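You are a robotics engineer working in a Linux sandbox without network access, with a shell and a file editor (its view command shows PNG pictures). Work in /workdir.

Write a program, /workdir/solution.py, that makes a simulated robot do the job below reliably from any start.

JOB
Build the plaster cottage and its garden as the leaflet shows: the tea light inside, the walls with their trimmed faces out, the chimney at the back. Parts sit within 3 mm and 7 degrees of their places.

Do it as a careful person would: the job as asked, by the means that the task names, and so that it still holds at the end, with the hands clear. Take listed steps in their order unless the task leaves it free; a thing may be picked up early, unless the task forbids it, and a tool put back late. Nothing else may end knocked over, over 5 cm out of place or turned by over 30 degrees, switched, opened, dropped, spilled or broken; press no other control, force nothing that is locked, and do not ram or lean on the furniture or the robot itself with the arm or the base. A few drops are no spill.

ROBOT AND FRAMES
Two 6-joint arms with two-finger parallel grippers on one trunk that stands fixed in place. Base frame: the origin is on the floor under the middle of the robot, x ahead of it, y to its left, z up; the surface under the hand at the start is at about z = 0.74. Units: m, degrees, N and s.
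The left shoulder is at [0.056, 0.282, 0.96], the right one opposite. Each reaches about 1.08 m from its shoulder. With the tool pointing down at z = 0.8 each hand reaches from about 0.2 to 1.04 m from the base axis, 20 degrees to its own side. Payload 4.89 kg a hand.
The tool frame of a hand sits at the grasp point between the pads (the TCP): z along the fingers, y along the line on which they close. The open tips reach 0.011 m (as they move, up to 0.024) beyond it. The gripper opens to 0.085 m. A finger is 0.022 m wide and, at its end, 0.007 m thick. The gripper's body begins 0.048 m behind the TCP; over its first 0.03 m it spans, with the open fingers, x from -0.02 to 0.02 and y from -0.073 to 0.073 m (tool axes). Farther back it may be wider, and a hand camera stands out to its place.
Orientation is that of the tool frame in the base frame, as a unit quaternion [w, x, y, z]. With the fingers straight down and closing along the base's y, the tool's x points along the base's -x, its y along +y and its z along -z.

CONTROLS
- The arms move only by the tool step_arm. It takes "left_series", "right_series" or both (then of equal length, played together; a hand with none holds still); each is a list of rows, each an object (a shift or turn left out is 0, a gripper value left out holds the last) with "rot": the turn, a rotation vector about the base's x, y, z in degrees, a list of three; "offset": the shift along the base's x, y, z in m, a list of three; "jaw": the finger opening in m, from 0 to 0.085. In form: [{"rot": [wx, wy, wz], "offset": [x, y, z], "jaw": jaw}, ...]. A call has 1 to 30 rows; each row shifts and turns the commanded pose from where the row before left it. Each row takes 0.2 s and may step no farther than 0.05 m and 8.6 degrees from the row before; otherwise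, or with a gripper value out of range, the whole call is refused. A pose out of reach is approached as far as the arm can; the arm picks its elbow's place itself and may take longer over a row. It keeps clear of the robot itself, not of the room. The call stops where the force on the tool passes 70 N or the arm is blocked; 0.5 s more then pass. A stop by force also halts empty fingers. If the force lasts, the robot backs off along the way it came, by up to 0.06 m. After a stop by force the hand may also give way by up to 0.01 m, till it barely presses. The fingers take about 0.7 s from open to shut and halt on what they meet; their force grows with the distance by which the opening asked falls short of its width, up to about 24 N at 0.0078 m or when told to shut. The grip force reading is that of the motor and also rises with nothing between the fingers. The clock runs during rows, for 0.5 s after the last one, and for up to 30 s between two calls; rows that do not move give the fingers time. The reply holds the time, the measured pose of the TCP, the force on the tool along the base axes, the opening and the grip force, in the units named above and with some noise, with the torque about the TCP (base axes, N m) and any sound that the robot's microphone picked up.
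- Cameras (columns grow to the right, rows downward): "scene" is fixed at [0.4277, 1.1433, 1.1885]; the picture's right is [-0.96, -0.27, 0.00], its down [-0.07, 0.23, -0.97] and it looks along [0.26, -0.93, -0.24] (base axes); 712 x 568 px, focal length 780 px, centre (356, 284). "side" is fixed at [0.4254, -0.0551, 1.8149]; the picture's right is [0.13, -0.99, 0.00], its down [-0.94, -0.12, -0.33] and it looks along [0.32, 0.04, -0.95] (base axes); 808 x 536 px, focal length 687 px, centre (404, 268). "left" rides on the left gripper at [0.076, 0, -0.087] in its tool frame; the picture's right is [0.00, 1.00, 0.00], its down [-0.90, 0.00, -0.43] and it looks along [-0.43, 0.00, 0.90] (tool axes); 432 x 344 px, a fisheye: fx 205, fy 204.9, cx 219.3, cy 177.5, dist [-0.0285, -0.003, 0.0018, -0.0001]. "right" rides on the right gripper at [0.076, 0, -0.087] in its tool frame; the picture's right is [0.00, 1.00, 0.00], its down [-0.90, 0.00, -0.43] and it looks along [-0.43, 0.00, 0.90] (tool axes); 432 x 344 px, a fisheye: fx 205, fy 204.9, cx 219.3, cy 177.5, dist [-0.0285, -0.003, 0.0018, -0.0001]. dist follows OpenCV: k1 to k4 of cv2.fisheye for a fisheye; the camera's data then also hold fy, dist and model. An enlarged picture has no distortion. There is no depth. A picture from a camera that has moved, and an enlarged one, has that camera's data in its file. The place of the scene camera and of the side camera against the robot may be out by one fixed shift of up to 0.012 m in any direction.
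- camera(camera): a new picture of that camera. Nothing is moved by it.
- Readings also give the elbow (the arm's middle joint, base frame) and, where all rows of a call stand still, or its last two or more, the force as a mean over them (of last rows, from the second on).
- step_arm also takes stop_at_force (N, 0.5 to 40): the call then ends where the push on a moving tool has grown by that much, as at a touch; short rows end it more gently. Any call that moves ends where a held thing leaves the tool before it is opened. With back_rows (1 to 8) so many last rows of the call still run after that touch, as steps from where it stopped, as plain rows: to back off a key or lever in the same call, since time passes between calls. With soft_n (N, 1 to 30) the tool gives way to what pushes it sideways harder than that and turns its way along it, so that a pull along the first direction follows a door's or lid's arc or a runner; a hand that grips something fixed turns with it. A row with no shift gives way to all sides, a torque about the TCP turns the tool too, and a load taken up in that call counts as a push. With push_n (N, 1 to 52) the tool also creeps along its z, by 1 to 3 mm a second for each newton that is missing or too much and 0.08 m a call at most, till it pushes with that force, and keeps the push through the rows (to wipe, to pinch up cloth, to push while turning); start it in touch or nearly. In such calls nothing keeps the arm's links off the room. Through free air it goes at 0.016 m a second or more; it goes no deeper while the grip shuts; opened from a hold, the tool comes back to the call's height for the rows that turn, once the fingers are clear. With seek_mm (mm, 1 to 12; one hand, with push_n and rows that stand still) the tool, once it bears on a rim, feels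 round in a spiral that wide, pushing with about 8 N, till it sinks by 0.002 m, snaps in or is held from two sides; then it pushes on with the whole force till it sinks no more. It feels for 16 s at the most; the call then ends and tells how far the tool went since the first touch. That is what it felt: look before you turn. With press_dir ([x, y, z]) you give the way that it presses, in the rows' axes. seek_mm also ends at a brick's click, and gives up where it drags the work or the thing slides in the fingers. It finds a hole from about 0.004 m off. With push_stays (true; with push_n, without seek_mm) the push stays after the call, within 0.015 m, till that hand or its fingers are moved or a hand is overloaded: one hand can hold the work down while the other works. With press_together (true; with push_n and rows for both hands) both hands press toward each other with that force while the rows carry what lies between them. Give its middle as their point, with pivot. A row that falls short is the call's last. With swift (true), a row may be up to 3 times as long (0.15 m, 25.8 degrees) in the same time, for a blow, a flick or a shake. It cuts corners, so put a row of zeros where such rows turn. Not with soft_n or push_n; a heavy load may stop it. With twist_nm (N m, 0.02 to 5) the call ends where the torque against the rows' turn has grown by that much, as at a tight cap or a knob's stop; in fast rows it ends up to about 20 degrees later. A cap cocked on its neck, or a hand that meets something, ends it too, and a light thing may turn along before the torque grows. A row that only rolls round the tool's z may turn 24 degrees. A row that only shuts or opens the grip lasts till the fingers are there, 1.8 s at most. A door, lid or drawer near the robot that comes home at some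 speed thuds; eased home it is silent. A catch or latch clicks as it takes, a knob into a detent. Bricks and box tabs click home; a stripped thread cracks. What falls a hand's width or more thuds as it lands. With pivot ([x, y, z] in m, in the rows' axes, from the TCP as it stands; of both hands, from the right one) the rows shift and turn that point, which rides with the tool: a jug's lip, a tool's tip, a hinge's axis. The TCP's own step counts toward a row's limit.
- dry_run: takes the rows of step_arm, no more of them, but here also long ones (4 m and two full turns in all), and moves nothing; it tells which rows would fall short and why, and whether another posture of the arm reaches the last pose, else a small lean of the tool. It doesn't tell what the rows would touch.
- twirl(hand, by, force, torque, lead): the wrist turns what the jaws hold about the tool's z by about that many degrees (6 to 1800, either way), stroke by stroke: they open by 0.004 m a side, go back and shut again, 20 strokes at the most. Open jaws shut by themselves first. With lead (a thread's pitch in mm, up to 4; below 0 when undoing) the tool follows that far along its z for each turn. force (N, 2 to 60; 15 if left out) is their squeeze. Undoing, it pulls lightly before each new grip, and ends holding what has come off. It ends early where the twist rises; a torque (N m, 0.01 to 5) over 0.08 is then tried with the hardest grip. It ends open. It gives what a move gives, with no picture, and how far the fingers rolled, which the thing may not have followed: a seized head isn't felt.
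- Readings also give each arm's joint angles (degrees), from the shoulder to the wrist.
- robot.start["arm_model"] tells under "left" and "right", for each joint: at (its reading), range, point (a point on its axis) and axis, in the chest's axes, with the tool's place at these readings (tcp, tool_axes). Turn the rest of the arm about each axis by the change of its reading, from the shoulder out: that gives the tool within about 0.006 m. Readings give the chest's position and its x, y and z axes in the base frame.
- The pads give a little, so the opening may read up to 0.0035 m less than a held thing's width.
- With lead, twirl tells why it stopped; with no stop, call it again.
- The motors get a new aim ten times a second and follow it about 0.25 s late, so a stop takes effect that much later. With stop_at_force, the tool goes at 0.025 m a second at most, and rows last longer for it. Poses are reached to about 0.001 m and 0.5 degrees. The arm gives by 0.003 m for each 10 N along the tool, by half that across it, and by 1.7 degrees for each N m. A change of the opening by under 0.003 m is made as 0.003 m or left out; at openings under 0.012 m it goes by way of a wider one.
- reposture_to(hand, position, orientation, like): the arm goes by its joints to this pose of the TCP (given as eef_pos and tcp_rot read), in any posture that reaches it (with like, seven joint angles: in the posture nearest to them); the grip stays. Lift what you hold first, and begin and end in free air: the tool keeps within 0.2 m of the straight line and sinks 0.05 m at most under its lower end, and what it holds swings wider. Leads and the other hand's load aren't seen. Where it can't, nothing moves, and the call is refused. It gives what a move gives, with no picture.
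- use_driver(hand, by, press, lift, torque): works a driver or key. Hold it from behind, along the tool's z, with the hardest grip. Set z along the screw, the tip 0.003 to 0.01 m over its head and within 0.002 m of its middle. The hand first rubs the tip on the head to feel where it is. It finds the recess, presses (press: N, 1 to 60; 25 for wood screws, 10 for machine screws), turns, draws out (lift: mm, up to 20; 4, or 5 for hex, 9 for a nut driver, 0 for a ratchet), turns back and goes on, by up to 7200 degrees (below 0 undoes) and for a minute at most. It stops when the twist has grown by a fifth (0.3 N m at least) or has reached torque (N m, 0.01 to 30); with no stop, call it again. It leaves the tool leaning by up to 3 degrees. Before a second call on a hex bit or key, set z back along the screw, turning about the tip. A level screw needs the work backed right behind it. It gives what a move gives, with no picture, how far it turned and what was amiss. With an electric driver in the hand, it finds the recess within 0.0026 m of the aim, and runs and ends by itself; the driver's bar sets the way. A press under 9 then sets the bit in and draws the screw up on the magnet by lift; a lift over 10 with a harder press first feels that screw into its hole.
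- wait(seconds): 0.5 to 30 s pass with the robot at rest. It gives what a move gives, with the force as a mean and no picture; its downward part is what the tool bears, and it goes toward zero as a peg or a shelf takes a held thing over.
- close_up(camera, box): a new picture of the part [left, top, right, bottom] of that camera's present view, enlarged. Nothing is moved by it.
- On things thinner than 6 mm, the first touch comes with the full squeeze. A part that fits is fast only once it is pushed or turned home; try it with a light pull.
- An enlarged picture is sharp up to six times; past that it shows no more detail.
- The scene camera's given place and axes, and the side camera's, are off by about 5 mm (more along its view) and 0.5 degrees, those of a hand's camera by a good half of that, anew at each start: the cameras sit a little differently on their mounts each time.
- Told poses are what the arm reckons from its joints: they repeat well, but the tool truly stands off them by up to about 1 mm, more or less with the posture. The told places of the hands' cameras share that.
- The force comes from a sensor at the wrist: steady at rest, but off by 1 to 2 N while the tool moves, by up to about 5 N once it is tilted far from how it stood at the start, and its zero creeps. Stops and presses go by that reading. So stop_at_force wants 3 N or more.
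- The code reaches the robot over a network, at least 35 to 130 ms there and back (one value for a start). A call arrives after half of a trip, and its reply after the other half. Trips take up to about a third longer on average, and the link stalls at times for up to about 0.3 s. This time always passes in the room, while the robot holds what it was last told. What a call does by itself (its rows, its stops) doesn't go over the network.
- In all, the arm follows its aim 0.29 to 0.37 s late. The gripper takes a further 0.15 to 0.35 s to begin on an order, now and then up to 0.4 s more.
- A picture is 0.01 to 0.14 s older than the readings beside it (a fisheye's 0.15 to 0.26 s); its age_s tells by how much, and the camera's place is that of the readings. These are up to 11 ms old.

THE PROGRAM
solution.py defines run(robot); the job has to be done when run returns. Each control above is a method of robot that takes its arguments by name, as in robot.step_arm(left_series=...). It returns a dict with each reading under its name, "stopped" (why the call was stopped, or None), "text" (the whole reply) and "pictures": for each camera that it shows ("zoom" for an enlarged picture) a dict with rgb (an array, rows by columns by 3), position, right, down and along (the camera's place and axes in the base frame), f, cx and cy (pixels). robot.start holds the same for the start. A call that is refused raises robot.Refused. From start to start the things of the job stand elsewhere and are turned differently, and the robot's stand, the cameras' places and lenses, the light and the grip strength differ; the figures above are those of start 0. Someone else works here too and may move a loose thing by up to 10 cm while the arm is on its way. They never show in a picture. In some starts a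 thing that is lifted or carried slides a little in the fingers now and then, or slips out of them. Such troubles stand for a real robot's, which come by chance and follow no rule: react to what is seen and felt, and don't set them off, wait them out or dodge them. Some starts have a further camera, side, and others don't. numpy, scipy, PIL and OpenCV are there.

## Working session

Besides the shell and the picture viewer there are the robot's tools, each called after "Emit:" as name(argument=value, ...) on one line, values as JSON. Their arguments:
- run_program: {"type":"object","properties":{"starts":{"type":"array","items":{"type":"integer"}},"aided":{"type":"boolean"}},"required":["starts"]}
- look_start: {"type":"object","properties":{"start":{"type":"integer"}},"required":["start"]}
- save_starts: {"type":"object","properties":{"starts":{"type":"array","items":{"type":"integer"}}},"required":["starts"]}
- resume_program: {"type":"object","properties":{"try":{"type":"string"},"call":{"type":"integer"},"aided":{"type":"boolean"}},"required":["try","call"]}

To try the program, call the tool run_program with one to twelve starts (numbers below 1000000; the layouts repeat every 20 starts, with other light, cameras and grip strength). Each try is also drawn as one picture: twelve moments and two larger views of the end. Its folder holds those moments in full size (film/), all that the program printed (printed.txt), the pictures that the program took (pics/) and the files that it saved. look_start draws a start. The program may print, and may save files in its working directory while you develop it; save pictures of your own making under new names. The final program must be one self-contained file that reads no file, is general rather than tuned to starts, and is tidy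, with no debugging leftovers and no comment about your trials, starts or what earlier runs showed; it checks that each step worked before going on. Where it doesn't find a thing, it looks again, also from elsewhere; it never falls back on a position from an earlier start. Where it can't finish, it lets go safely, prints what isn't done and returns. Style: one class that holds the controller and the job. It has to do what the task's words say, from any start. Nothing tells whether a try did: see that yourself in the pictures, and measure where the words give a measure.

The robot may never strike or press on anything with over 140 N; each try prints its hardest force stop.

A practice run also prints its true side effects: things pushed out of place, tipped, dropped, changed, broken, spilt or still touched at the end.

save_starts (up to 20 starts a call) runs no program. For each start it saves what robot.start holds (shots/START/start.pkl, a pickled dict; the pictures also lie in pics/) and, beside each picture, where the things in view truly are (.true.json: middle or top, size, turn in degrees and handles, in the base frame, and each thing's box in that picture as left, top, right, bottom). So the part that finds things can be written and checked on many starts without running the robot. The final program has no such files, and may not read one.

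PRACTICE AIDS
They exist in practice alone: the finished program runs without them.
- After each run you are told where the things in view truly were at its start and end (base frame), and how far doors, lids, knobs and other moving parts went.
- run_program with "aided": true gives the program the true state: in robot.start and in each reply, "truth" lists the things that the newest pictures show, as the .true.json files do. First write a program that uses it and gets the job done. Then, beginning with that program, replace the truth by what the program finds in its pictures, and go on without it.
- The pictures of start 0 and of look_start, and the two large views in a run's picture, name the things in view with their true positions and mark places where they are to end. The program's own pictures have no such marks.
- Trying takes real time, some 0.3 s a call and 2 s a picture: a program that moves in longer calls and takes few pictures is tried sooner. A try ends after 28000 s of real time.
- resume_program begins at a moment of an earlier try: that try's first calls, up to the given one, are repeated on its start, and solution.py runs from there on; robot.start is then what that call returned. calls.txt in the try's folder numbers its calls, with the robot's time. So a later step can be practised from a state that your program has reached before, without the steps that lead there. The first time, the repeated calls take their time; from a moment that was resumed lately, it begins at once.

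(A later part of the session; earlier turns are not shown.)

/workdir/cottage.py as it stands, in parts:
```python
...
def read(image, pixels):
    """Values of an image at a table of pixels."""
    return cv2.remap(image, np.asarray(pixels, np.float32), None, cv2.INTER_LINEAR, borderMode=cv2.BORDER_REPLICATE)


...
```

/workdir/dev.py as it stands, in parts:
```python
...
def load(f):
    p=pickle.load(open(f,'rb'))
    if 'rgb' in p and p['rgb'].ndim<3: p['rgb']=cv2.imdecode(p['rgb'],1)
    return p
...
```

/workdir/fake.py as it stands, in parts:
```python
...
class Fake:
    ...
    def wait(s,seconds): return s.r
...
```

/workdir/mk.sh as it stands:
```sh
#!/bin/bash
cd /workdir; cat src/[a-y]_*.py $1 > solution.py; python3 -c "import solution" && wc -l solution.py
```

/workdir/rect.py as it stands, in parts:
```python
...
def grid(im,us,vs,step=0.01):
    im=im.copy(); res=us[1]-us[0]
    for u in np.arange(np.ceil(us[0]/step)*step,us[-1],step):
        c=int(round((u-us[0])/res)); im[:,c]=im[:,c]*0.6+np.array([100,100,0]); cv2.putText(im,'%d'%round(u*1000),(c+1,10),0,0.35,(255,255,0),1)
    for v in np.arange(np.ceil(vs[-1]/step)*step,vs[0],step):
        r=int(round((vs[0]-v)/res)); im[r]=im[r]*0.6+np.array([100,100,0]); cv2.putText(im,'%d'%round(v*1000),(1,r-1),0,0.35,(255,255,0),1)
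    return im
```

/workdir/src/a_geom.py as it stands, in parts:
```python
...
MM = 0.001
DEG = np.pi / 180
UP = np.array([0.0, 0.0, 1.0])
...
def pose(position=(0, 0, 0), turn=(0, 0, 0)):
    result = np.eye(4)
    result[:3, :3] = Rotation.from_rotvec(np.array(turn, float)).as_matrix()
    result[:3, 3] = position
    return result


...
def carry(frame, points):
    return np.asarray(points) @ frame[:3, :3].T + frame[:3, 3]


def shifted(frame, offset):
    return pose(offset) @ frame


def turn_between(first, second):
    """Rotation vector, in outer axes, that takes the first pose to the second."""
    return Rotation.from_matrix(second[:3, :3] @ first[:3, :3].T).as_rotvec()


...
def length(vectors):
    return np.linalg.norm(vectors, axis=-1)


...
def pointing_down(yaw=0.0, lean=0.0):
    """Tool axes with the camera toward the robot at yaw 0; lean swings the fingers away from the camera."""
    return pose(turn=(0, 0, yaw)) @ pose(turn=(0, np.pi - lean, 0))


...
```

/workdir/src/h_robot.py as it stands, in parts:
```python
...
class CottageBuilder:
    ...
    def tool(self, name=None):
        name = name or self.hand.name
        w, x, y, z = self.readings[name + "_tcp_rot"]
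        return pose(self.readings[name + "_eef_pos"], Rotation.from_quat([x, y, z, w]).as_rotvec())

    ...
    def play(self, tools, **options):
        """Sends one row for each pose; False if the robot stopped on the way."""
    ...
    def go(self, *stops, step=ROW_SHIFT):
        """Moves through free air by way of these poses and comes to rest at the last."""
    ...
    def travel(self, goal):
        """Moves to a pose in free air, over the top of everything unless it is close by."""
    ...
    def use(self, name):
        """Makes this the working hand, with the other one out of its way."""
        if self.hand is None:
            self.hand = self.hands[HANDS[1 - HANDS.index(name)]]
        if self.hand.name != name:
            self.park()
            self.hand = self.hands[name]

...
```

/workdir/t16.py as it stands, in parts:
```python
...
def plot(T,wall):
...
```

Emit:
run_program(starts=[0], aided=true)

```text
start 0: the program ran to its end; ended at 399 s after 294 calls; force stops 0; side effects: ct side0 is still touched; picture: runs/010_start0/film.png
truly, at the start (base frame, m): garden base middle [0.825, -0.091, 0.748], turned -87.0 degrees; door gable middle [0.822, 0.287, 0.797], turned -61.0 degrees; heart gable middle [0.875, 0.188, 0.797], turned -61.0 degrees; window wall middle [0.765, 0.256, 0.776], turned -61.0 degrees; picket fence middle [0.708, 0.224, 0.768], turned -61.0 degrees; window wall middle [0.818, 0.157, 0.776], turned -61.0 degrees; picket fence middle [0.761, 0.126, 0.768], turned -61.0 degrees; cottage roof middle [0.745, -0.31, 0.78], turned -84.0 degrees; chimney middle [0.971, -0.479, 0.754], turned 64.0 degrees; battery tea light middle [0.667, 0.021, 0.758], turned -141.0 degrees; garden tree middle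 [0.65, -0.17, 0.772], turned 34.0 degrees; garden tree middle [0.671, -0.455, 0.772], turned -132.0 degrees; toadstool middle [0.626, -0.246, 0.758], turned -36.0 degrees; pond frog middle [0.652, -0.059, 0.746], turned 97.0 degrees; panel rack middle [0.792, 0.206, 0.748], turned -61.0 degrees; gift bow cast middle [0.727, 0.471, 0.746], turned -75.0 degrees
truly, at the end (base frame, m): garden base middle [0.825, -0.091, 0.748], turned -87.0 degrees; door gable middle [0.813, -0.092, 0.798], turned -86.0 degrees; heart gable middle [0.892, -0.089, 0.797], turned 92.0 degrees; window wall middle [0.849, -0.053, 0.838], turned -175.0 degrees; picket fence middle [0.707, 0.224, 0.768], turned -62.0 degrees; window wall middle [0.818, 0.157, 0.776], turned -62.0 degrees; picket fence middle [0.761, 0.126, 0.768], turned -62.0 degrees; cottage roof middle [0.745, -0.31, 0.78], turned -84.0 degrees; chimney middle [0.971, -0.479, 0.754], turned 64.0 degrees; battery tea light middle [0.852, -0.089, 0.766], turned -154.0 degrees; garden tree middle [0.65, -0.17, 0.772], turned 34.0 degrees; garden tree middle [0.671, -0.455, 0.772], turned -132.0 degrees; toadstool middle [0.626, -0.246, 0.758], turned -36.0 degrees; pond frog middle [0.652, -0.059, 0.746], turned 97.0 degrees; leaflet middle [1.089, -0.002, 0.873], turned -105.0 degrees; panel rack middle [0.791, 0.206, 0.748], turned -62.0 degrees
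left wall: the arm fell short
t")
<run_path>.Setback: the arm fell short

During handling of the above exception, another exception occurred:

Traceback (most recent call last):
  File "solution.py", line 1484, in run
    try: b.build()
         ~~~~~~~^^
  File "solution.py", line 1413, in build
    self.recover()
    ~~~~~~~~~~~~^^
  File "solution.py", line 1481, in recover
    s.L('RECOVER',traceback.format_exc().splitlines()[-1]); super().recover()
                                                            ~~~~~~~~~~~~~~~^^
  File "solution.py", line 1397, in recover
    raise RuntimeError("load")
RuntimeError: load
```

```bash
cd /workdir && cut -c1-200 runs/010_start0/log.txt | head -150
```

```text
7s c5 r v1 sighting base 0.91 err [-0.3  3.2  0. ] yaw -0.7 tilt 0
7s c5 r v1 sighting rack 0.45 
7s c5 r v1 sighting leaflet 0.85 
19s c15 r v6 sighting rack 0.45 
22s c17 r v7 sighting rack 0.39 
25s c19 r v8 sighting rack 0.49 err [-0.5  4.6  0. ] yaw -0.9 tilt 0
33s c22 l v9 sighting rack 0.61 err [-9.4  2.   0. ] yaw -0.5 tilt 0
49s c31 r calibrated [ 1.2 -3.2 -0.8 -0.4 -0.4 -0.1] z 0.7400 err [-1.4  0.  -0. ] yaw -0.8 tilt 0
52s c33 r v14 sighting roof 0.36 err [-1.3  1.8 -0. ] yaw -0.6 tilt 0
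52s c33 r v14 sighting chimney 0.34 err [-2.3 -0.   0.1] yaw -1.1 tilt 0
54s c35 r v15 sighting chimney 0.71 err [-0.8  0.1  0.1] yaw 1.0 tilt 0
58s c39 r v17 sighting tree 0.97 err [-0.7  0.5 -0. ] yaw -0.0 tilt 0
63s c43 r v19 sighting roof 0.77 err [-1.1  0.1 -0. ] yaw -0.3 tilt 0
63s c43 r v19 sighting tree 0.96 err [-0.1  0.9 -0. ] yaw 0.0 tilt 0
63s c43 r v19 sighting toadstool 0.74 err [-0.4  1.3 -0. ] yaw -0.0 tilt 0
66s c45 r v20 sighting frog 0.72 err [0.1 0.9 0.1] yaw -1.5 tilt 0
66s c45 r v20 sighting light 0.43 err [ 0.3  0.9 -0.5] yaw 0.0 tilt 0
78s c52 l v23 sighting light 0.68 err [-4.2 -1.2 -0.5] yaw 0.0 tilt 0
88s c60 l calibrated [ 1.2 -0.7  9.6 -0.4 -0.1 -0. ] z 0.7401 err [-0.8  0.9  0.1] yaw -0.4 tilt 0
88s c60 l == PLAN tea light right  cost 1.1 [  -0.    -0.    33.2   -0.     0.  -150. ] at [662.8  19.8   0. ]
97s c63 r v28 confirm light merit 0.73 share 0.87 n 182 d [4.  1.7 0. ] err [-0.2  0.5 -0.5] yaw 0.0 tilt 0
104s c69 r   trim 5 [-0.3 -0.2 -0.4 -0.   0.   0.1]
105s c70 r   feel True [-0.4 -0.1  0.3 -0.   0.   0.1] [ 0.4 -0.3 -0.4]
109s c74 r   trim 4 [ 0.1  0.2  0.1 -0.   0.   0.1]
111s c76 r v29   in hand share 0.70 n 147 [-0.7  1.2  1.1] held-nominal [-0.4 -1.1  0.  -0.   0.  -0. ] gap 34.8 err [ 0.6 -0.4 -1.4] yaw 0.0 tilt 0
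115s c79 r v30   in hand share 0.79 n 147 [ 0.1 -0.  -0.2] held-nominal [-0.4 -1.1  0.  -0.   0.  -0. ] gap 34.8 err [-0.6 -0.7  0.4] yaw 0.0 tilt 0
115s c79 r v30 confirm base merit 0.97 share 0.98 n 318 d [-0.   0.4  0. ] err [-1.4  0.5 -0. ] yaw -0.8 tilt 0
117s c81 r v31   in hand share 0.84 n 147 [ 0.2 -0.2 -0.3] held-nominal [-0.4 -1.1  0.   0.1 -0.1 -0. ] gap 34.8 err [-1.1 -0.7  0.4] yaw -0.0 tilt 0
117s c81 r v31 confirm base merit 0.87 share 0.88 n 180 d [ 0.1 -0.6 -0.2] err [-1.4 -0.1 -0. ] yaw -0.9 tilt 0
123s c86 r   trim 5 [-0.   0.6 -0.5 -0.2  0.2 -0.4]
   STOP 87 stopped in row 6 (right hand): the force on the tool changed by as much as was asked; the commanded pose now lies on the row's line, as far along as t
124s c87 r   feel False [ 0.2  0.4 10.1 -0.3  0.2 -0.4] [-0.4 -0.9 -1.4]
126s c89 r v32   in hand share 0.82 n 147 [-0.  0. -0.] held-nominal [-0.5 -1.1  0.3  0.2 -0.4  0. ] gap 34.8 err [-1.2 -0.3  0.9] yaw 0.0 tilt 0
126s c89 r v32 confirm base merit 0.87 share 0.88 n 180 d [-0.1  0.   0.2] err [-1.5 -0.1 -0. ] yaw -0.8 tilt 0
131s c94 r   trim 5 [ 0.   0.4  0.8 -0.2  0.1 -0.1]
   STOP 95 stopped in row 12 (right hand): the force on the tool changed by as much as was asked; the commanded pose now lies on the row's line, as far along as 
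134s c95 r   feel False [-0.1  0.2  3.8 -0.2  0.1 -0.1] [-0.7 -0.8  0.6]
138s c99 r v33 confirm base merit 0.98 share 0.99 n 370 d [-0.4  0.  -0. ] err [-1.9 -0.1 -0. ] yaw -0.8 tilt 0
138s c99 r v33 confirm light merit 0.63 share 0.82 n 144 d [-0.1  0.5  0. ] err [-1.  -0.5 -0.5] yaw -0.0 tilt 0
138s c99 r misfit 0.18 [-0.5 -0.1 -0.   0.  -0.  75. ]
138s c99 r == PLAN back gable left relay cost 11.7 [ -0.    0.   76.5  -0.    0.  180. ] at [876.4 188.4 -60.4]
146s c102 l v34 confirm rack merit 0.92 share 0.92 n 121 d [ 0.2 -0.5 -0. ] err [-0.6  0.4  0.1] yaw -0.4 tilt 0
146s c102 l v34 confirm heart gable merit 0.60 share 0.96 n 370 d [-1.2  0.2 -0.8] err [0.4 0.2 0.3] yaw -0.2 tilt 0
154s c108 l   trim 5 [-0.4  0.4  0.2 -0.4  0.4  0.1]
158s c109 l   feel True [-0.2  0.2 -0.  -0.4  0.4  0.1] [ 0.2 -0.6  0. ]
163s c114 l   trim 5 [ 0.1 -0.8 -0.   0.3 -0.   0.1]
164s c116 l v35   in hand share 0.96 n 98 [ 0.4 -2.  -1.5] held-nominal [-1.2 -0.2  0.  -0.   0.  -1.1] gap 10.0 err [-0.6  0.3  1.2] yaw -1.2 tilt 0
171s c119 l v36   in hand share 0.91 n 117 [-0.   1.2  1.9] held-nominal [-1.2 -0.2  0.  -0.   0.  -1.1] gap 10.0 err [ 0.2 -0.2 -1.3] yaw -1.4 tilt 0
171s c119 l v36 confirm rack merit 0.92 share 0.92 n 185 d [-1.   1.8  0.2] err [-1.6  2.2  0.1] yaw -0.1 tilt 0
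173s c121 l v37   in hand share 0.95 n 117 [-0.1  0.2 -0.1] held-nominal [-3.2 -0.2 -1.1 -0.   1.9 -1.1] gap 10.0 err [ 0.5 -0.4 -0.9] yaw -1.4 tilt 1
173s c121 l v37 confirm rack merit 0.92 share 0.92 n 135 d [ 1.  -1.8 -0.3] err [-0.6  0.4  0.1] yaw -0.4 tilt 0
178s c126 l   trim 5 [ 0.2  0.2 -0.3 -0.2  0.2 -0.2]
   STOP 127 stopped in row 12 (left hand): the force on the tool changed by as much as was asked; the commanded pose now lies on the row's line, as far along as t
182s c127 l   feel False [ 0.2 -0.5  2.3 -0.3  0.2 -0.1] [ 0.6 -0.2  1.3]
185s c129 l == PLAN back gable left  cost 5.1 [ 25.9  -0.   69.6  -0.  -26.9  -0. ] at [875.3 188.4 118.6]
189s c131 l v38 confirm rack merit 0.95 share 0.96 n 107 d [-0.4  0.5 -0.1] err [0.  0.9 0.1] yaw 0.5 tilt 0
189s c131 l v38 confirm heart gable merit 0.45 share 0.90 n 220 d [-0.2 -0.3  1.6] err [-0.3  0.4  0.3] yaw 0.1 tilt 0
198s c137 l   trim 5 [ 0.5  0.8 -0.5  0.2  0.5 -0.2]
201s c138 l   feel True [-0.   0.3 -0.1  0.2  0.5 -0. ] [-0.7  0.4 -0.1]
206s c143 l   trim 5 [-0.2  0.9  0.  -0.2 -0.1 -0.1]
207s c145 l v39   in hand share 0.14 n 90 [-2.  -0.5  3.3] held-nominal [ 0.  0.  0. -0. -0.  0.] gap 10.0 err [-0.3 -0.5  0.5] yaw -0.1 tilt 0
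212s c148 l v40   in hand share 0.86 n 91 [ 0.2  3.6 -0.8] held-nominal [ 0.  0.  0. -0. -0.  0.] gap 10.0 err [-0.4 -1.1 -3.7] yaw 0.3 tilt 0
212s c148 l v40 confirm base merit 0.90 share 0.95 n 763 d [0.8 0.9 0.4] err [-1.1  0.8 -0. ] yaw -0.4 tilt 0
215s c150 l v41   in hand share 0.91 n 93 [ 1.8 -3.3 -2.5] held-nominal [-2.3  0.  -3.   0.   0.8  0. ] gap 10.0 err [-0.2  1.5 -0.1] yaw -0.3 tilt 1
215s c150 l v41 confirm base merit 0.79 share 0.95 n 491 d [ 0.  -0.1 -0.2] err [-1.1  0.7 -0. ] yaw -0.6 tilt 0
221s c155 l   trim 5 [-0.6 -0.2  0.1  0.4 -0.2  0.3]
   STOP 156 stopped in row 8 (left hand): the force on the tool changed by as much as was asked; the commanded pose now lies on the row's line, as far along as th
223s c156 l   feel False [-0.4 -1.1  8.4  0.1 -0.1  0.3] [ 0.7 -2.  -0.7]
224s c158 l v42   in hand share 0.95 n 93 [ 0.  -0.2  0.3] held-nominal [-1.6  0.   0.   0.   3.3  0. ] gap 10.0 err [-0.4  2.4 -0.5] yaw 0.2 tilt 4
224s c158 l v42 confirm base merit 0.80 share 0.95 n 488 d [-0. -0. -0.] err [-1.1  0.7 -0. ] yaw -0.6 tilt 0
230s c163 l   trim 5 [-1.1  0.6  0.3 -0.4  0.1  0.3]
   STOP 164 stopped in row 12 (left hand): the force on the tool changed by as much as was asked; the commanded pose now lies on the row's line, as far along as t
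233s c164 l   feel False [-0.   0.4  4.  -0.8  0.1  0.2] [-0.2  0.  -0.6]
239s c168 l v43 confirm base merit 0.98 share 0.99 n 522 d [ 0.1 -0.7  0.3] err [-1.  0. -0.] yaw -0.3 tilt 0
239s c168 l v43 confirm heart gable merit 0.45 share 0.89 n 269 d [-0.6 -0.   0.5] err [-0.2  0.2  0.1] yaw 0.2 tilt 0
239s c168 l misfit 0.19 [ 0.   0.6 -0.   0.   0.   0.5]
239s c168 l == PLAN front gable left  cost 0.9 [ -0.9   0.   77.1  -0.    5.  180. ] at [822.1 287.1 -61.2]
242s c170 l v44 confirm rack merit 0.98 share 0.98 n 255 d [-0.1 -0.1  0.1] err [-0.1  0.8  0.1] yaw 0.5 tilt 0
242s c170 l v44 confirm door gable merit 0.92 share 0.92 n 347 d [-0.7 -0.2 -0.3] err [-0.7  0.8  0.3] yaw 0.6 tilt 0
249s c176 l   trim 5 [-0.5 -0.1  0.2  0.2  0.3  0.4]
253s c177 l   feel True [-0.   0.5  0.   0.2  0.2  0.4] [ 0.3 -0.1 -0.4]
258s c182 l   trim 5 [ 0.2 -0.3 -0.2 -0.3  0.1 -0.2]
259s c184 l v45   in hand share 0.96 n 131 [ 0.3 -1.   0.1] held-nominal [-0.4 -0.2  0.  -0.  -0.  -0.7] gap 10.0 err [-0.6  0.6  0.1] yaw -0.2 tilt 0
264s c187 l v46   in hand share 0.95 n 131 [-0.1  0.2  0.3] held-nominal [-0.4 -0.2  0.  -0.  -0.  -0.7] gap 10.0 err [-0.3 -0.4 -0.7] yaw -0.6 tilt 0
264s c187 l v46 confirm base merit 0.66 share 1.00 n 506 d [ 0.3  0.4 -0. ] err [-0.7  0.4 -0. ] yaw -0.3 tilt 0
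266s c189 l v47   in hand share 0.96 n 131 [ 0.2 -0.2 -0.2] held-nominal [-0.6 -0.2 -0.2 -0.   0.3 -0.7] gap 10.0 err [-0.5 -0.1 -0.2] yaw -0.6 tilt 0
266s c189 l v47 confirm base merit 0.66 share 0.99 n 426 d [-0.4 -0.1 -0. ] err [-1.1  0.3 -0. ] yaw -0.4 tilt 0
272s c194 l   trim 5 [ 0.2  1.   0.  -0.2  0.1 -0.3]
   STOP 195 stopped in row 12 (left hand): the force on the tool changed by as much as was asked; the commanded pose now lies on the row's line, as far along as t
275s c195 l   feel False [ 0.6  0.7  3.  -0.3  0.1 -0.1] [ 0.8 -0.6 -0.3]
281s c199 l v48 confirm base merit 0.97 share 0.97 n 679 d [ 0.4 -0.3  0. ] err [-0.7  0.  -0. ] yaw -0.4 tilt 0
281s c199 l v48 confirm door gable merit 0.86 share 0.93 n 440 d [-0.1  0.3  1. ] err [-0.2 -0.3 -0.9] yaw 0.6 tilt 0
281s c199 l misfit 0.14 [-0.3 -0.1 -0.  -0.  -0.   1. ]
281s c199 l == PLAN left wall left  cost 1.5 [ 1.2 -0.  56.1 -0.  -5.  -0. ] at [764.9 255.8 -61.5]
284s c201 l v49 confirm rack merit 0.99 share 1.00 n 313 d [ 0.3 -0.1 -0. ] err [0.2 0.7 0.1] yaw 0.5 tilt 0
284s c201 l v49 confirm wall merit 0.91 share 0.91 n 195 d [-0.3 -0.3  0. ] err [0.8 0.4 0.3] yaw 0.5 tilt 0
294s c207 l   trim 5 [-0.4  0.6 -0.6  0.2  0.1 -0.2]
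296s c208 l   feel True [-0.8  0.3  0.3  0.2  0.1 -0.2] [0.9 0.3 0.5]
301s c213 l   trim 5 [ 0.1  0.5 -0.3  0.   0.1  0.4]
302s c215 l v50   in hand share 0.84 n 112 [-0.2  1.4 -2.3] held-nominal [-1.9  0.6 -0.   0.  -0.  -2.2] gap 10.0 err [-1.   3.  -2.3] yaw -2.3 tilt 1
308s c218 l v51   in hand share 0.90 n 115 [ 3.  -3.3  2.2] held-nominal [-1.9  0.6 -0.   0.  -0.  -2.2] gap 10.0 err [-2.1 -0.8  2.6] yaw -2.0 tilt 0
308s c218 l v51 confirm base merit 0.97 share 0.98 n 367 d [-0.   0.2  0.1] err [-0.7  0.2 -0. ] yaw -0.3 tilt 0
310s c220 l v52   in hand share 0.90 n 115 [ 0.  0. -0.] held-nominal [ 2.9  0.6  3.   0.1 -2.2 -2.2] gap 10.0 err [-1.5 -0.9  2.2] yaw -2.0 tilt 2
310s c220 l v52 confirm base merit 0.97 share 0.99 n 336 d [-0.2 -0.3 -0. ] err [-1.  -0.1 -0. ] yaw -0.3 tilt 0
315s c225 l   trim 5 [-0.7  0.  -0.1 -0.2 -0.3 -0. ]
   STOP 226 stopped in row 6 (left hand): the force on the tool changed by as much as was asked; the commanded pose now lies on the row's line, as far along as th
318s c226 l   feel False [-0.5  0.8  2.7 -0.1 -0.1 -0. ] [0.1 0.5 0.9]
319s c228 l v53   in hand share 0.91 n 115 [ 0.  -0.   0.1] held-nominal [ 2.9  0.6  3.   0.1 -2.2 -2.2] gap 10.0 err [-1.9 -0.4  2.8] yaw -2.4 tilt 2
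319s c228 l v53 confirm base merit 0.98 share 1.00 n 347 d [-0.3  0.1 -0. ] err [-1.3  0.1 -0. ] yaw -0.3 tilt 0
324s c233 l   trim 5 [ 0.5  0.2 -0.2  0.3  0.1 -0.1]
   STOP 234 stopped in row 6 (left hand): the force on the tool changed by as much as was asked; the commanded pose now lies on the row's line, as far along as th
326s c234 l   feel False [0.6 0.8 2.5 0.4 0.1 0. ] [0.  0.4 0.7]
328s c236 l v54   in hand share 0.86 n 115 [ 0.1 -0.  -0. ] held-nominal [ 3.   0.6  3.   0.1 -2.3 -2.2] gap 10.0 err [-1.5 -0.5  2.2] yaw -2.4 tilt 2
328s c236 l v54 confirm base merit 0.98 share 1.00 n 342 d [ 0.1  0.1 -0. ] err [-1.2  0.2 -0. ] yaw -0.4 tilt 0
333s c241 l   trim 5 [-0.5 -1.1 -0.   0.2  0.6  0.1]
335s c242 l   feel True [-0.3 -0.3  0.1  0.2  0.6  0.1] [0.5 0.  0. ]
338s c243 l   feel True [-0.4 -0.5 -0.6  0.2  0.6  0.1] [ 0.2 -0.9  0.1]
   STOP 244 stopped in row 6 (left hand): the force on the tool changed by as much as was asked; the commanded pose now lies on the row's line, as far along as th
340s c244 l   feel False [-0.2 -1.1 11.   0.1  0.4 -0.1] [ 0.5 -0.6  0.1]
342s c246 l v55   in hand share 0.90 n 115 [-0.1  0.1 -0. ] held-nominal [ 3.   0.6  3.   0.1 -2.3 -2.2] gap 10.0 err [-1.6 -0.9  1.8] yaw -2.4 tilt 2
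342s c246 l v55 confirm base merit 0.98 share 1.00 n 348 d [-0.  -0.3  0. ] err [-1.2 -0.1 -0. ] yaw -0.3 tilt 0
347s c251 l   trim 5 [ 0.5  0.4 -0.1  0.   0.3 -0.1]
   STOP 252 stopped in row 6 (left hand): the force on the tool changed by as much as was asked; the commanded pose now lies on the row's line, as far along as th
349s c252 l   feel False [1.  1.3 2.4 0.1 0.4 0. ] [-0.4  0.4  1. ]
351s c254 l v56   in hand share 0.86 n 115 [ 0.1 -0.1  0. ] held-nominal [ 2.9  0.6  3.   0.1 -2.2 -2.2] gap 10.0 err [-1.6 -1.1  2.4] yaw -2.4 tilt 2
351s c254 l v56 confirm base merit 0.98 share 1.00 n 342 d [ 0.3  0.1 -0. ] err [-0.9  0.1 -0. ] yaw -0.4 tilt 0
356s c259 l   trim 5 [ 0.6  0.1 -0.6 -0.2 -0.2  0. ]
   STOP 260 stopped in row 6 (left hand): the force on the tool changed by as much as was asked; the commanded pose now lies on the row's line, as far along as th
358s c260 l   feel False [ 0.7  0.8  4.  -0.1 -0.2  0.1] [-0.1  1.   1.2]
359s c262 l v57   in hand share 0.89 n 115 [-0.1 -0.  -0. ] held-nominal [ 3.   0.6  3.1  0.1 -2.3 -2.2] gap 10.0 err [-1.8 -0.3  2.6] yaw -2.4 tilt 2
359s c262 l v57 confirm base merit 0.97 share 0.99 n 336 d [-0.1  0.1  0. ] err [-1.   0.1 -0. ] yaw -0.4 tilt 0
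364s c267 l   trim 5 [ 0.1  0.6  0.3  0.3 -0.1  0. ]
366s c268 l   feel True [ 0.5  1.1  1.7 -0.1 -0.   0.2] [-0.1  1.6  2.7]
   STOP 269 stopped in row 3 (left hand): the force on the tool changed by as much as was asked; the commanded pose now lies on the row's line, as far along as th
368s c269 l   feel False [ 0.   1.4 43.8  0.1 -0.   0.3] [-0.1  1.6  1.3]
369s c271 l v58   in hand share 0.78 n 118 [ 1.7  0.8 -6. ] held-nominal [ 3.   0.6  3.1  0.1 -2.2 -2.2] gap 10.0 err [-3.1 -0.9  1.6] yaw -2.3 tilt 3
369s c271 l v58 confirm base merit 0.97 share 0.99 n 343 d [-0.1 -0.6 -0.1] err [-1.1  0.6 -0. ] yaw 0.6 tilt 0
374s c276 l   trim 5 [-2.7  2.  -0.6 -0.  -0.7 -0.2]
376s c277 l   feel True [-2.7  1.1 -0.7 -0.  -0.7 -0.2] [ 0.7 -0.5 -0.1]
379s c278 l   feel True [-2.4  1.3 -0.7 -0.  -0.8 -0.2] [ 0.5 -1.1  1.6]
   STOP 279 stopped in row 5 (left hand): the force on the tool changed by as much as was asked; the commanded pose now lies on the row's line, as far along as th
381s c279 l   feel False [-1.6  0.7 11.1 -0.  -0.8 -0.2] [ 1.  -1.5 -0.1]
399s c294 l RECOVER <run_path>.Setback: the arm fell short
Traceback (most recent call last):
  File "solution.py", line 1409, in build
    self.fill(name)
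    ~~~~~~~~~^^^^^^
  File "solution.py", line 1386, in fill
    self.put(move)
    ~~~~~~~~^^^^^^
```

```bash
cd /workdir && grep -m1 -A0 "commanded pose" runs/010_start0/calls.txt | cut -c1-700; cat > z_exp.py <<'E'

import pickle
def run(robot):
    b=CottageBuilder(robot); b.use('right'); D=[]
    def rec(tag): D.append((tag,b.hand.aim.copy(),b.tool(),b.readings['right_joint angles'],b.readings['t']))
    T=shifted(pointing_down(0.5,0.1),(0.76,-0.15,0.95)); b.travel(T); rec('start')
    for _ in range(3): b.readings=robot.wait(seconds=1.0); rec('wait')
    for ax in range(3):
        e=np.eye(3)[ax]
        for s,n in ((1,10),(-1,20),(1,10)):
            for _ in range(n): b.play([shifted(b.hand.aim,e*s*.3*MM)]); rec('ax%d'%ax)
    rng=np.random.default_rng(0)
    for k in range(10):
        d=rng.normal(size=3); d*=0.015/length(d)
        b.go(shifted(T,d)); b.go(T); rec('from')
        b.readings=robot.wait(seconds=1.0); rec('wait')
        b.play([shifted(T,-UP*MM*j) for j in range(1,7)]); rec('down')
        b.play([shifted(T,-UP*MM*j) for j in range(7,13)]); rec('down')
    for k in range(8):
        d=rng.normal(size=3); d*=0.015/length(d)
        b.go(shifted(T,d))
        b.play([T@pose(np.array([1,1,1])*a*(-1)**j*MM,np.array([1,1,1])*a*(-1)**j*.3*DEG) for j,a in enumerate(np.linspace(3,0,12))]); rec('dither')
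    pickle.dump((D,robot.start['arm_model']),open('d.pkl','wb'))
E
./mk.sh z_exp.py
```

```text
1445 solution.py
```

Emit:
run_program(starts=[0,21], aided=true)

```text
start 0: the program ran to its end; ended at 238 s after 191 calls; force stops 0; side effects: none; picture: runs/011_start0/film.png
truly, at the start (base frame, m): garden base middle [0.825, -0.091, 0.748], turned -87.0 degrees; door gable middle [0.822, 0.287, 0.797], turned -61.0 degrees; heart gable middle [0.875, 0.188, 0.797], turned -61.0 degrees; window wall middle [0.765, 0.256, 0.776], turned -61.0 degrees; picket fence middle [0.708, 0.224, 0.768], turned -61.0 degrees; window wall middle [0.818, 0.157, 0.776], turned -61.0 degrees; picket fence middle [0.761, 0.126, 0.768], turned -61.0 degrees; cottage roof middle [0.745, -0.31, 0.78], turned -84.0 degrees; chimney middle [0.971, -0.479, 0.754], turned 64.0 degrees; battery tea light middle [0.667, 0.021, 0.758], turned -141.0 degrees; garden tree middle [0.65, -0.17, 0.772], turned 34.0 degrees; garden tree middle [0.671, -0.455, 0.772], turned -132.0 degrees; toadstool middle [0.626, -0.246, 0.758], turned -36.0 degrees; pond frog middle [0.652, -0.059, 0.746], turned 97.0 degrees; panel rack middle [0.792, 0.206, 0.748], turned -61.0 degrees; gift bow cast middle [0.727, 0.471, 0.746], turned -75.0 degrees
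truly, at the end (base frame, m): garden base middle [0.825, -0.091, 0.748], turned -87.0 degrees; door gable middle [0.822, 0.287, 0.797], turned -61.0 degrees; heart gable middle [0.875, 0.188, 0.797], turned -61.0 degrees; window wall middle [0.765, 0.256, 0.776], turned -61.0 degrees; picket fence middle [0.708, 0.224, 0.768], turned -61.0 degrees; window wall middle [0.818, 0.157, 0.776], turned -61.0 degrees; picket fence middle [0.761, 0.126, 0.768], turned -61.0 degrees; cottage roof middle [0.745, -0.31, 0.78], turned -84.0 degrees; chimney middle [0.971, -0.479, 0.754], turned 64.0 degrees; battery tea light middle [0.667, 0.021, 0.758], turned -141.0 degrees; garden tree middle [0.65, -0.17, 0.772], turned 34.0 degrees; garden tree middle [0.671, -0.455, 0.772], turned -132.0 degrees; toadstool middle [0.626, -0.246, 0.758], turned -36.0 degrees; pond frog middle [0.652, -0.059, 0.746], turned 97.0 degrees; leaflet middle [1.089, -0.002, 0.873], turned -105.0 degrees; panel rack middle [0.792, 0.206, 0.748], turned -61.0 degrees

start 21: the program ran to its end; ended at 243 s after 191 calls; force stops 0; side effects: none; picture: runs/011_start21/film.png
truly, at the start (base frame, m): garden base middle [0.868, -0.186, 0.748], turned 96.0 degrees; door gable middle [0.892, 0.119, 0.797], turned -95.0 degrees; heart gable middle [0.882, 0.007, 0.797], turned -95.0 degrees; window wall middle [0.827, 0.124, 0.776], turned -95.0 degrees; picket fence middle [0.762, 0.13, 0.768], turned -95.0 degrees; window wall middle [0.817, 0.013, 0.776], turned -95.0 degrees; picket fence middle [0.752, 0.019, 0.768], turned -95.0 degrees; cottage roof middle [0.876, -0.421, 0.78], turned 4.0 degrees; chimney middle [0.946, -0.525, 0.754], turned -87.0 degrees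; battery tea light middle [0.712, -0.134, 0.758], turned -131.0 degrees; garden tree middle [0.734, -0.359, 0.772], turned -173.0 degrees; garden tree middle [0.763, -0.523, 0.772], turned 166.0 degrees; toadstool middle [0.682, -0.063, 0.758], turned -173.0 degrees; pond frog middle [0.725, -0.292, 0.746], turned 75.0 degrees; panel rack middle [0.822, 0.069, 0.748], turned -95.0 degrees; gift bow cast middle [0.727, 0.371, 0.746], turned -75.0 degrees
truly, at the end (base frame, m): garden base middle [0.868, -0.186, 0.748], turned 96.0 degrees; door gable middle [0.892, 0.119, 0.797], turned -95.0 degrees; heart gable middle [0.882, 0.007, 0.797], turned -95.0 degrees; window wall middle [0.827, 0.124, 0.776], turned -95.0 degrees; picket fence middle [0.762, 0.13, 0.768], turned -95.0 degrees; window wall middle [0.817, 0.013, 0.776], turned -95.0 degrees; picket fence middle [0.752, 0.019, 0.768], turned -95.0 degrees; cottage roof middle [0.876, -0.421, 0.78], turned 4.0 degrees; chimney middle [0.946, -0.525, 0.754], turned -87.0 degrees; battery tea light middle [0.712, -0.134, 0.758], turned -131.0 degrees; garden tree middle [0.734, -0.359, 0.772], turned -173.0 degrees; garden tree middle [0.763, -0.523, 0.772], turned 166.0 degrees; toadstool middle [0.682, -0.063, 0.758], turned -173.0 degrees; pond frog middle [0.725, -0.292, 0.746], turned 75.0 degrees; panel rack middle [0.822, 0.069, 0.748], turned -95.0 degrees; leaflet middle [1.138, -0.191, 0.873], turned -83.0 degrees
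```

```bash
cd /workdir && cat > t18.py <<'E'
from dev import *
import matplotlib; matplotlib.use('Agg'); import matplotlib.pyplot as plt
fig,A=plt.subplots(4,2,figsize=(19,13))
for c,s in enumerate((0,21)):
    D,M=pickle.load(open(f'runs/011_start{s}/d.pkl','rb')); M=M['right']
    if c==0: print(M)
    def jac(q):
        T=np.eye(4); ax=[]
        for j,qq in zip(M['joints'],q):
            a=T[:3,:3]@np.array(j['axis']); p=carry(T,j['point']); ax.append((a,p))
            T=T@pose(j['point'])@pose(turn=np.array(j['axis'])*(qq-j['at'])*DEG)@pose(-np.array(j['point']))
        tcp=carry(T,M['tcp']); return np.array([np.r_[np.cross(a,tcp-p),a] for a,p in ax]).T
    E=np.array([np.r_[(m-a)[:3,3],turn_between(a,m)] for _,a,m,q,t in D])
    J=jac(D[0][3]); keep=[k for k in range(J.shape[1]) if np.ptp([d[3][k] for d in D])>0 ]; print(keep,D[0][3])
    Q=np.linalg.lstsq(J[:,keep],E.T,rcond=None)[0].T/DEG
    C=np.array([np.r_[(a-D[0][1])[:3,3],turn_between(D[0][1],a)] for _,a,m,q,t in D]); QC=np.linalg.lstsq(J[:,keep],C.T,rcond=None)[0].T/DEG
    A[0,c].plot(E[:,:3]*1000,'.-'); A[1,c].plot(Q[:,:3],'.-'); A[2,c].plot(Q[:,3:],'.-'); A[3,c].plot(QC[:124],'.-')
    for a in A[:,c]: a.grid()
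plt.tight_layout(); plt.savefig('m.png',dpi=95)
E
python3 t18.py
```

```text
Traceback (most recent call last):
  File "/workdir/t18.py", line 2, in <module>
    import matplotlib; matplotlib.use('Agg'); import matplotlib.pyplot as plt
    ^^^^^^^^^^^^^^^^^
ModuleNotFoundError: No module named 'matplotlib'
```

```bash
cd /workdir && cat >> dev.py <<'E'
def chart(Y,w=950,h=300,title=''):
    Y=np.asarray(Y,float).reshape(len(Y),-1); im=np.full((h,w,3),255,np.uint8); m=np.abs(Y).max()*1.05
    f=lambda i,y:(int(40+i*(w-50)/len(Y)),int(h/2-y/m*h/2))
    st=10**np.floor(np.log10(m)); st=st/2 if m/st<3 else st
    for y in np.arange(-np.floor(m/st)*st,m,st): cv2.line(im,f(0,y),f(len(Y),y),(210,210,210)); cv2.putText(im,'%.2g'%round(y,6),(0,f(0,y)[1]+4),0,.4,(0,0,0))
    for k,col in zip(range(Y.shape[1]),[(255,0,0),(0,160,0),(0,0,255),(200,150,0),(200,0,200),(0,180,180)]):
        for i in range(len(Y)):
            cv2.circle(im,f(i,Y[i,k]),2,col,-1)
            if i: cv2.line(im,f(i-1,Y[i-1,k]),f(i,Y[i,k]),col,1,cv2.LINE_AA)
    cv2.putText(im,title,(50,14),0,.5,(0,0,0)); return im
E
python3 - <<'E'
s=open('t18.py').read()
s=s.replace("import matplotlib; matplotlib.use('Agg'); import matplotlib.pyplot as plt\nfig,A=plt.subplots(4,2,figsize=(19,13))","ims=[]")
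a=s.index("    A[0,c]")
s=s[:a]+"    ims+=[chart(E[:,:3]*1000,title='xyz'),chart(Q[:,:3],title='j123'),chart(Q[:,3:],title='j456'),chart(QC[:124],title='cmd')]\nshow([ims[k] for k in (0,4,1,5,2,6,3,7)],2)\n"
open('t18.py','w').write(s)
E
python3 t18.py
```

```text
{'at': [-6.34, 13.48, 0.0, 92.48, 105.95, 90.0, -6.35], 'range': [[-170.0, 170.0], [-95.0, 112.0], [0.0, 0.0], [2.0, 164.0], [-66.0, 273.0], [-170.0, 170.0], [-175.0, 175.0]], 'point': [[0.06, -0.42, 0.0], [0.0752, -0.2828, 0.0], [0.0752, -0.2828, 0.0], [0.1592, -0.424, 0.4133], [0.5338, -0.4656, 0.3055], [0.5479, -0.3394, 0.3055], [0.6472, -0.3504, 0.2055]], 'axis': [[0.0, 0.0, 1.0], [0.1104, 0.9939, 0.0], [0.0, 0.0, 0.0], [0.1104, 0.9939, 0.0], [-0.1104, -0.9939, 0.0], [-0.9939, 0.1104, 0.0001], [-0.0001, 0.0, -1.0]], 'slides': [False, False, False, False, False, False, False], 'tcp': [0.6472, -0.3504, 0.0635], 'tool_axes': [[-1.0, -0.0001, 0.0001], [-0.0001, 1.0, 0.0], [-0.0001, 0.0, -1.0]]}Traceback (most recent call last):
  File "/workdir/t18.py", line 13, in <module>
    J=jac(D[0][3]); keep=[k for k in range(J.shape[1]) if np.ptp([d[3][k] for d in D])>0 ]; print(keep,D[0][3])
  File "/workdir/t18.py", line 8, in jac
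    for j,qq in zip(M['joints'],q):
                    ~^^^^^^^^^^
KeyError: 'joints'
```

View /workdir/m.png

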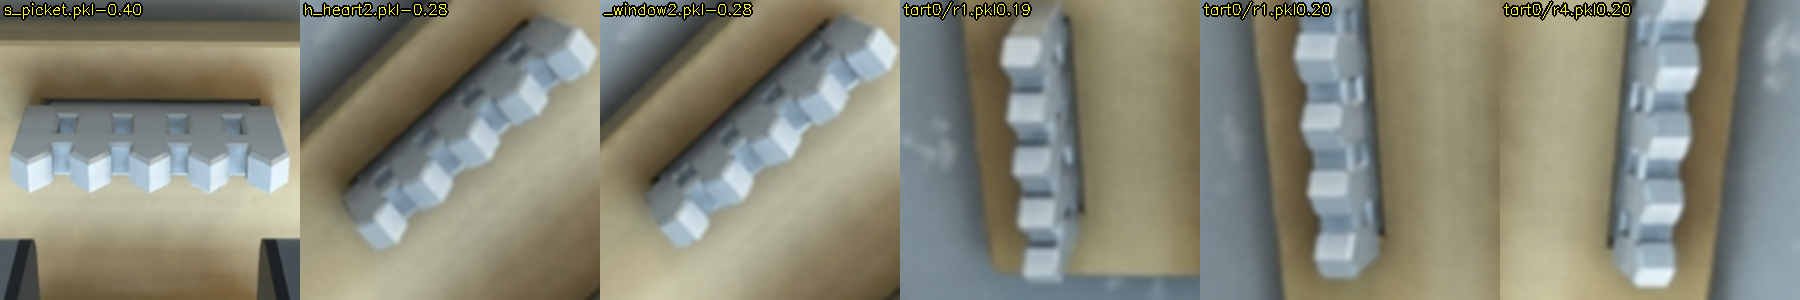

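```bash
cd /workdir && python3 - <<'E'
s=open('t18.py').read()
s=s.replace("zip(M['joints'],q)","zip([{k:M[k][i] for k in('at','point','axis')} for i in range(7)],q)").replace("    if c==0: print(M)\n","").replace("keep=[k for k in range(J.shape[1]) if np.ptp([d[3][k] for d in D])>0 ]","keep=[0,1,3,4,5,6]")
open('t18.py','w').write(s)
E
python3 t18.py && echo ok
```

```text
[0, 1, 3, 4, 5, 6] [10.3, 35.1, 0.0, 73.5, 113.8, 88.3, -18.2]
[0, 1, 3, 4, 5, 6] [10.2, 35.0, 0.0, 73.9, 114.3, 88.1, -18.5]
ok
```

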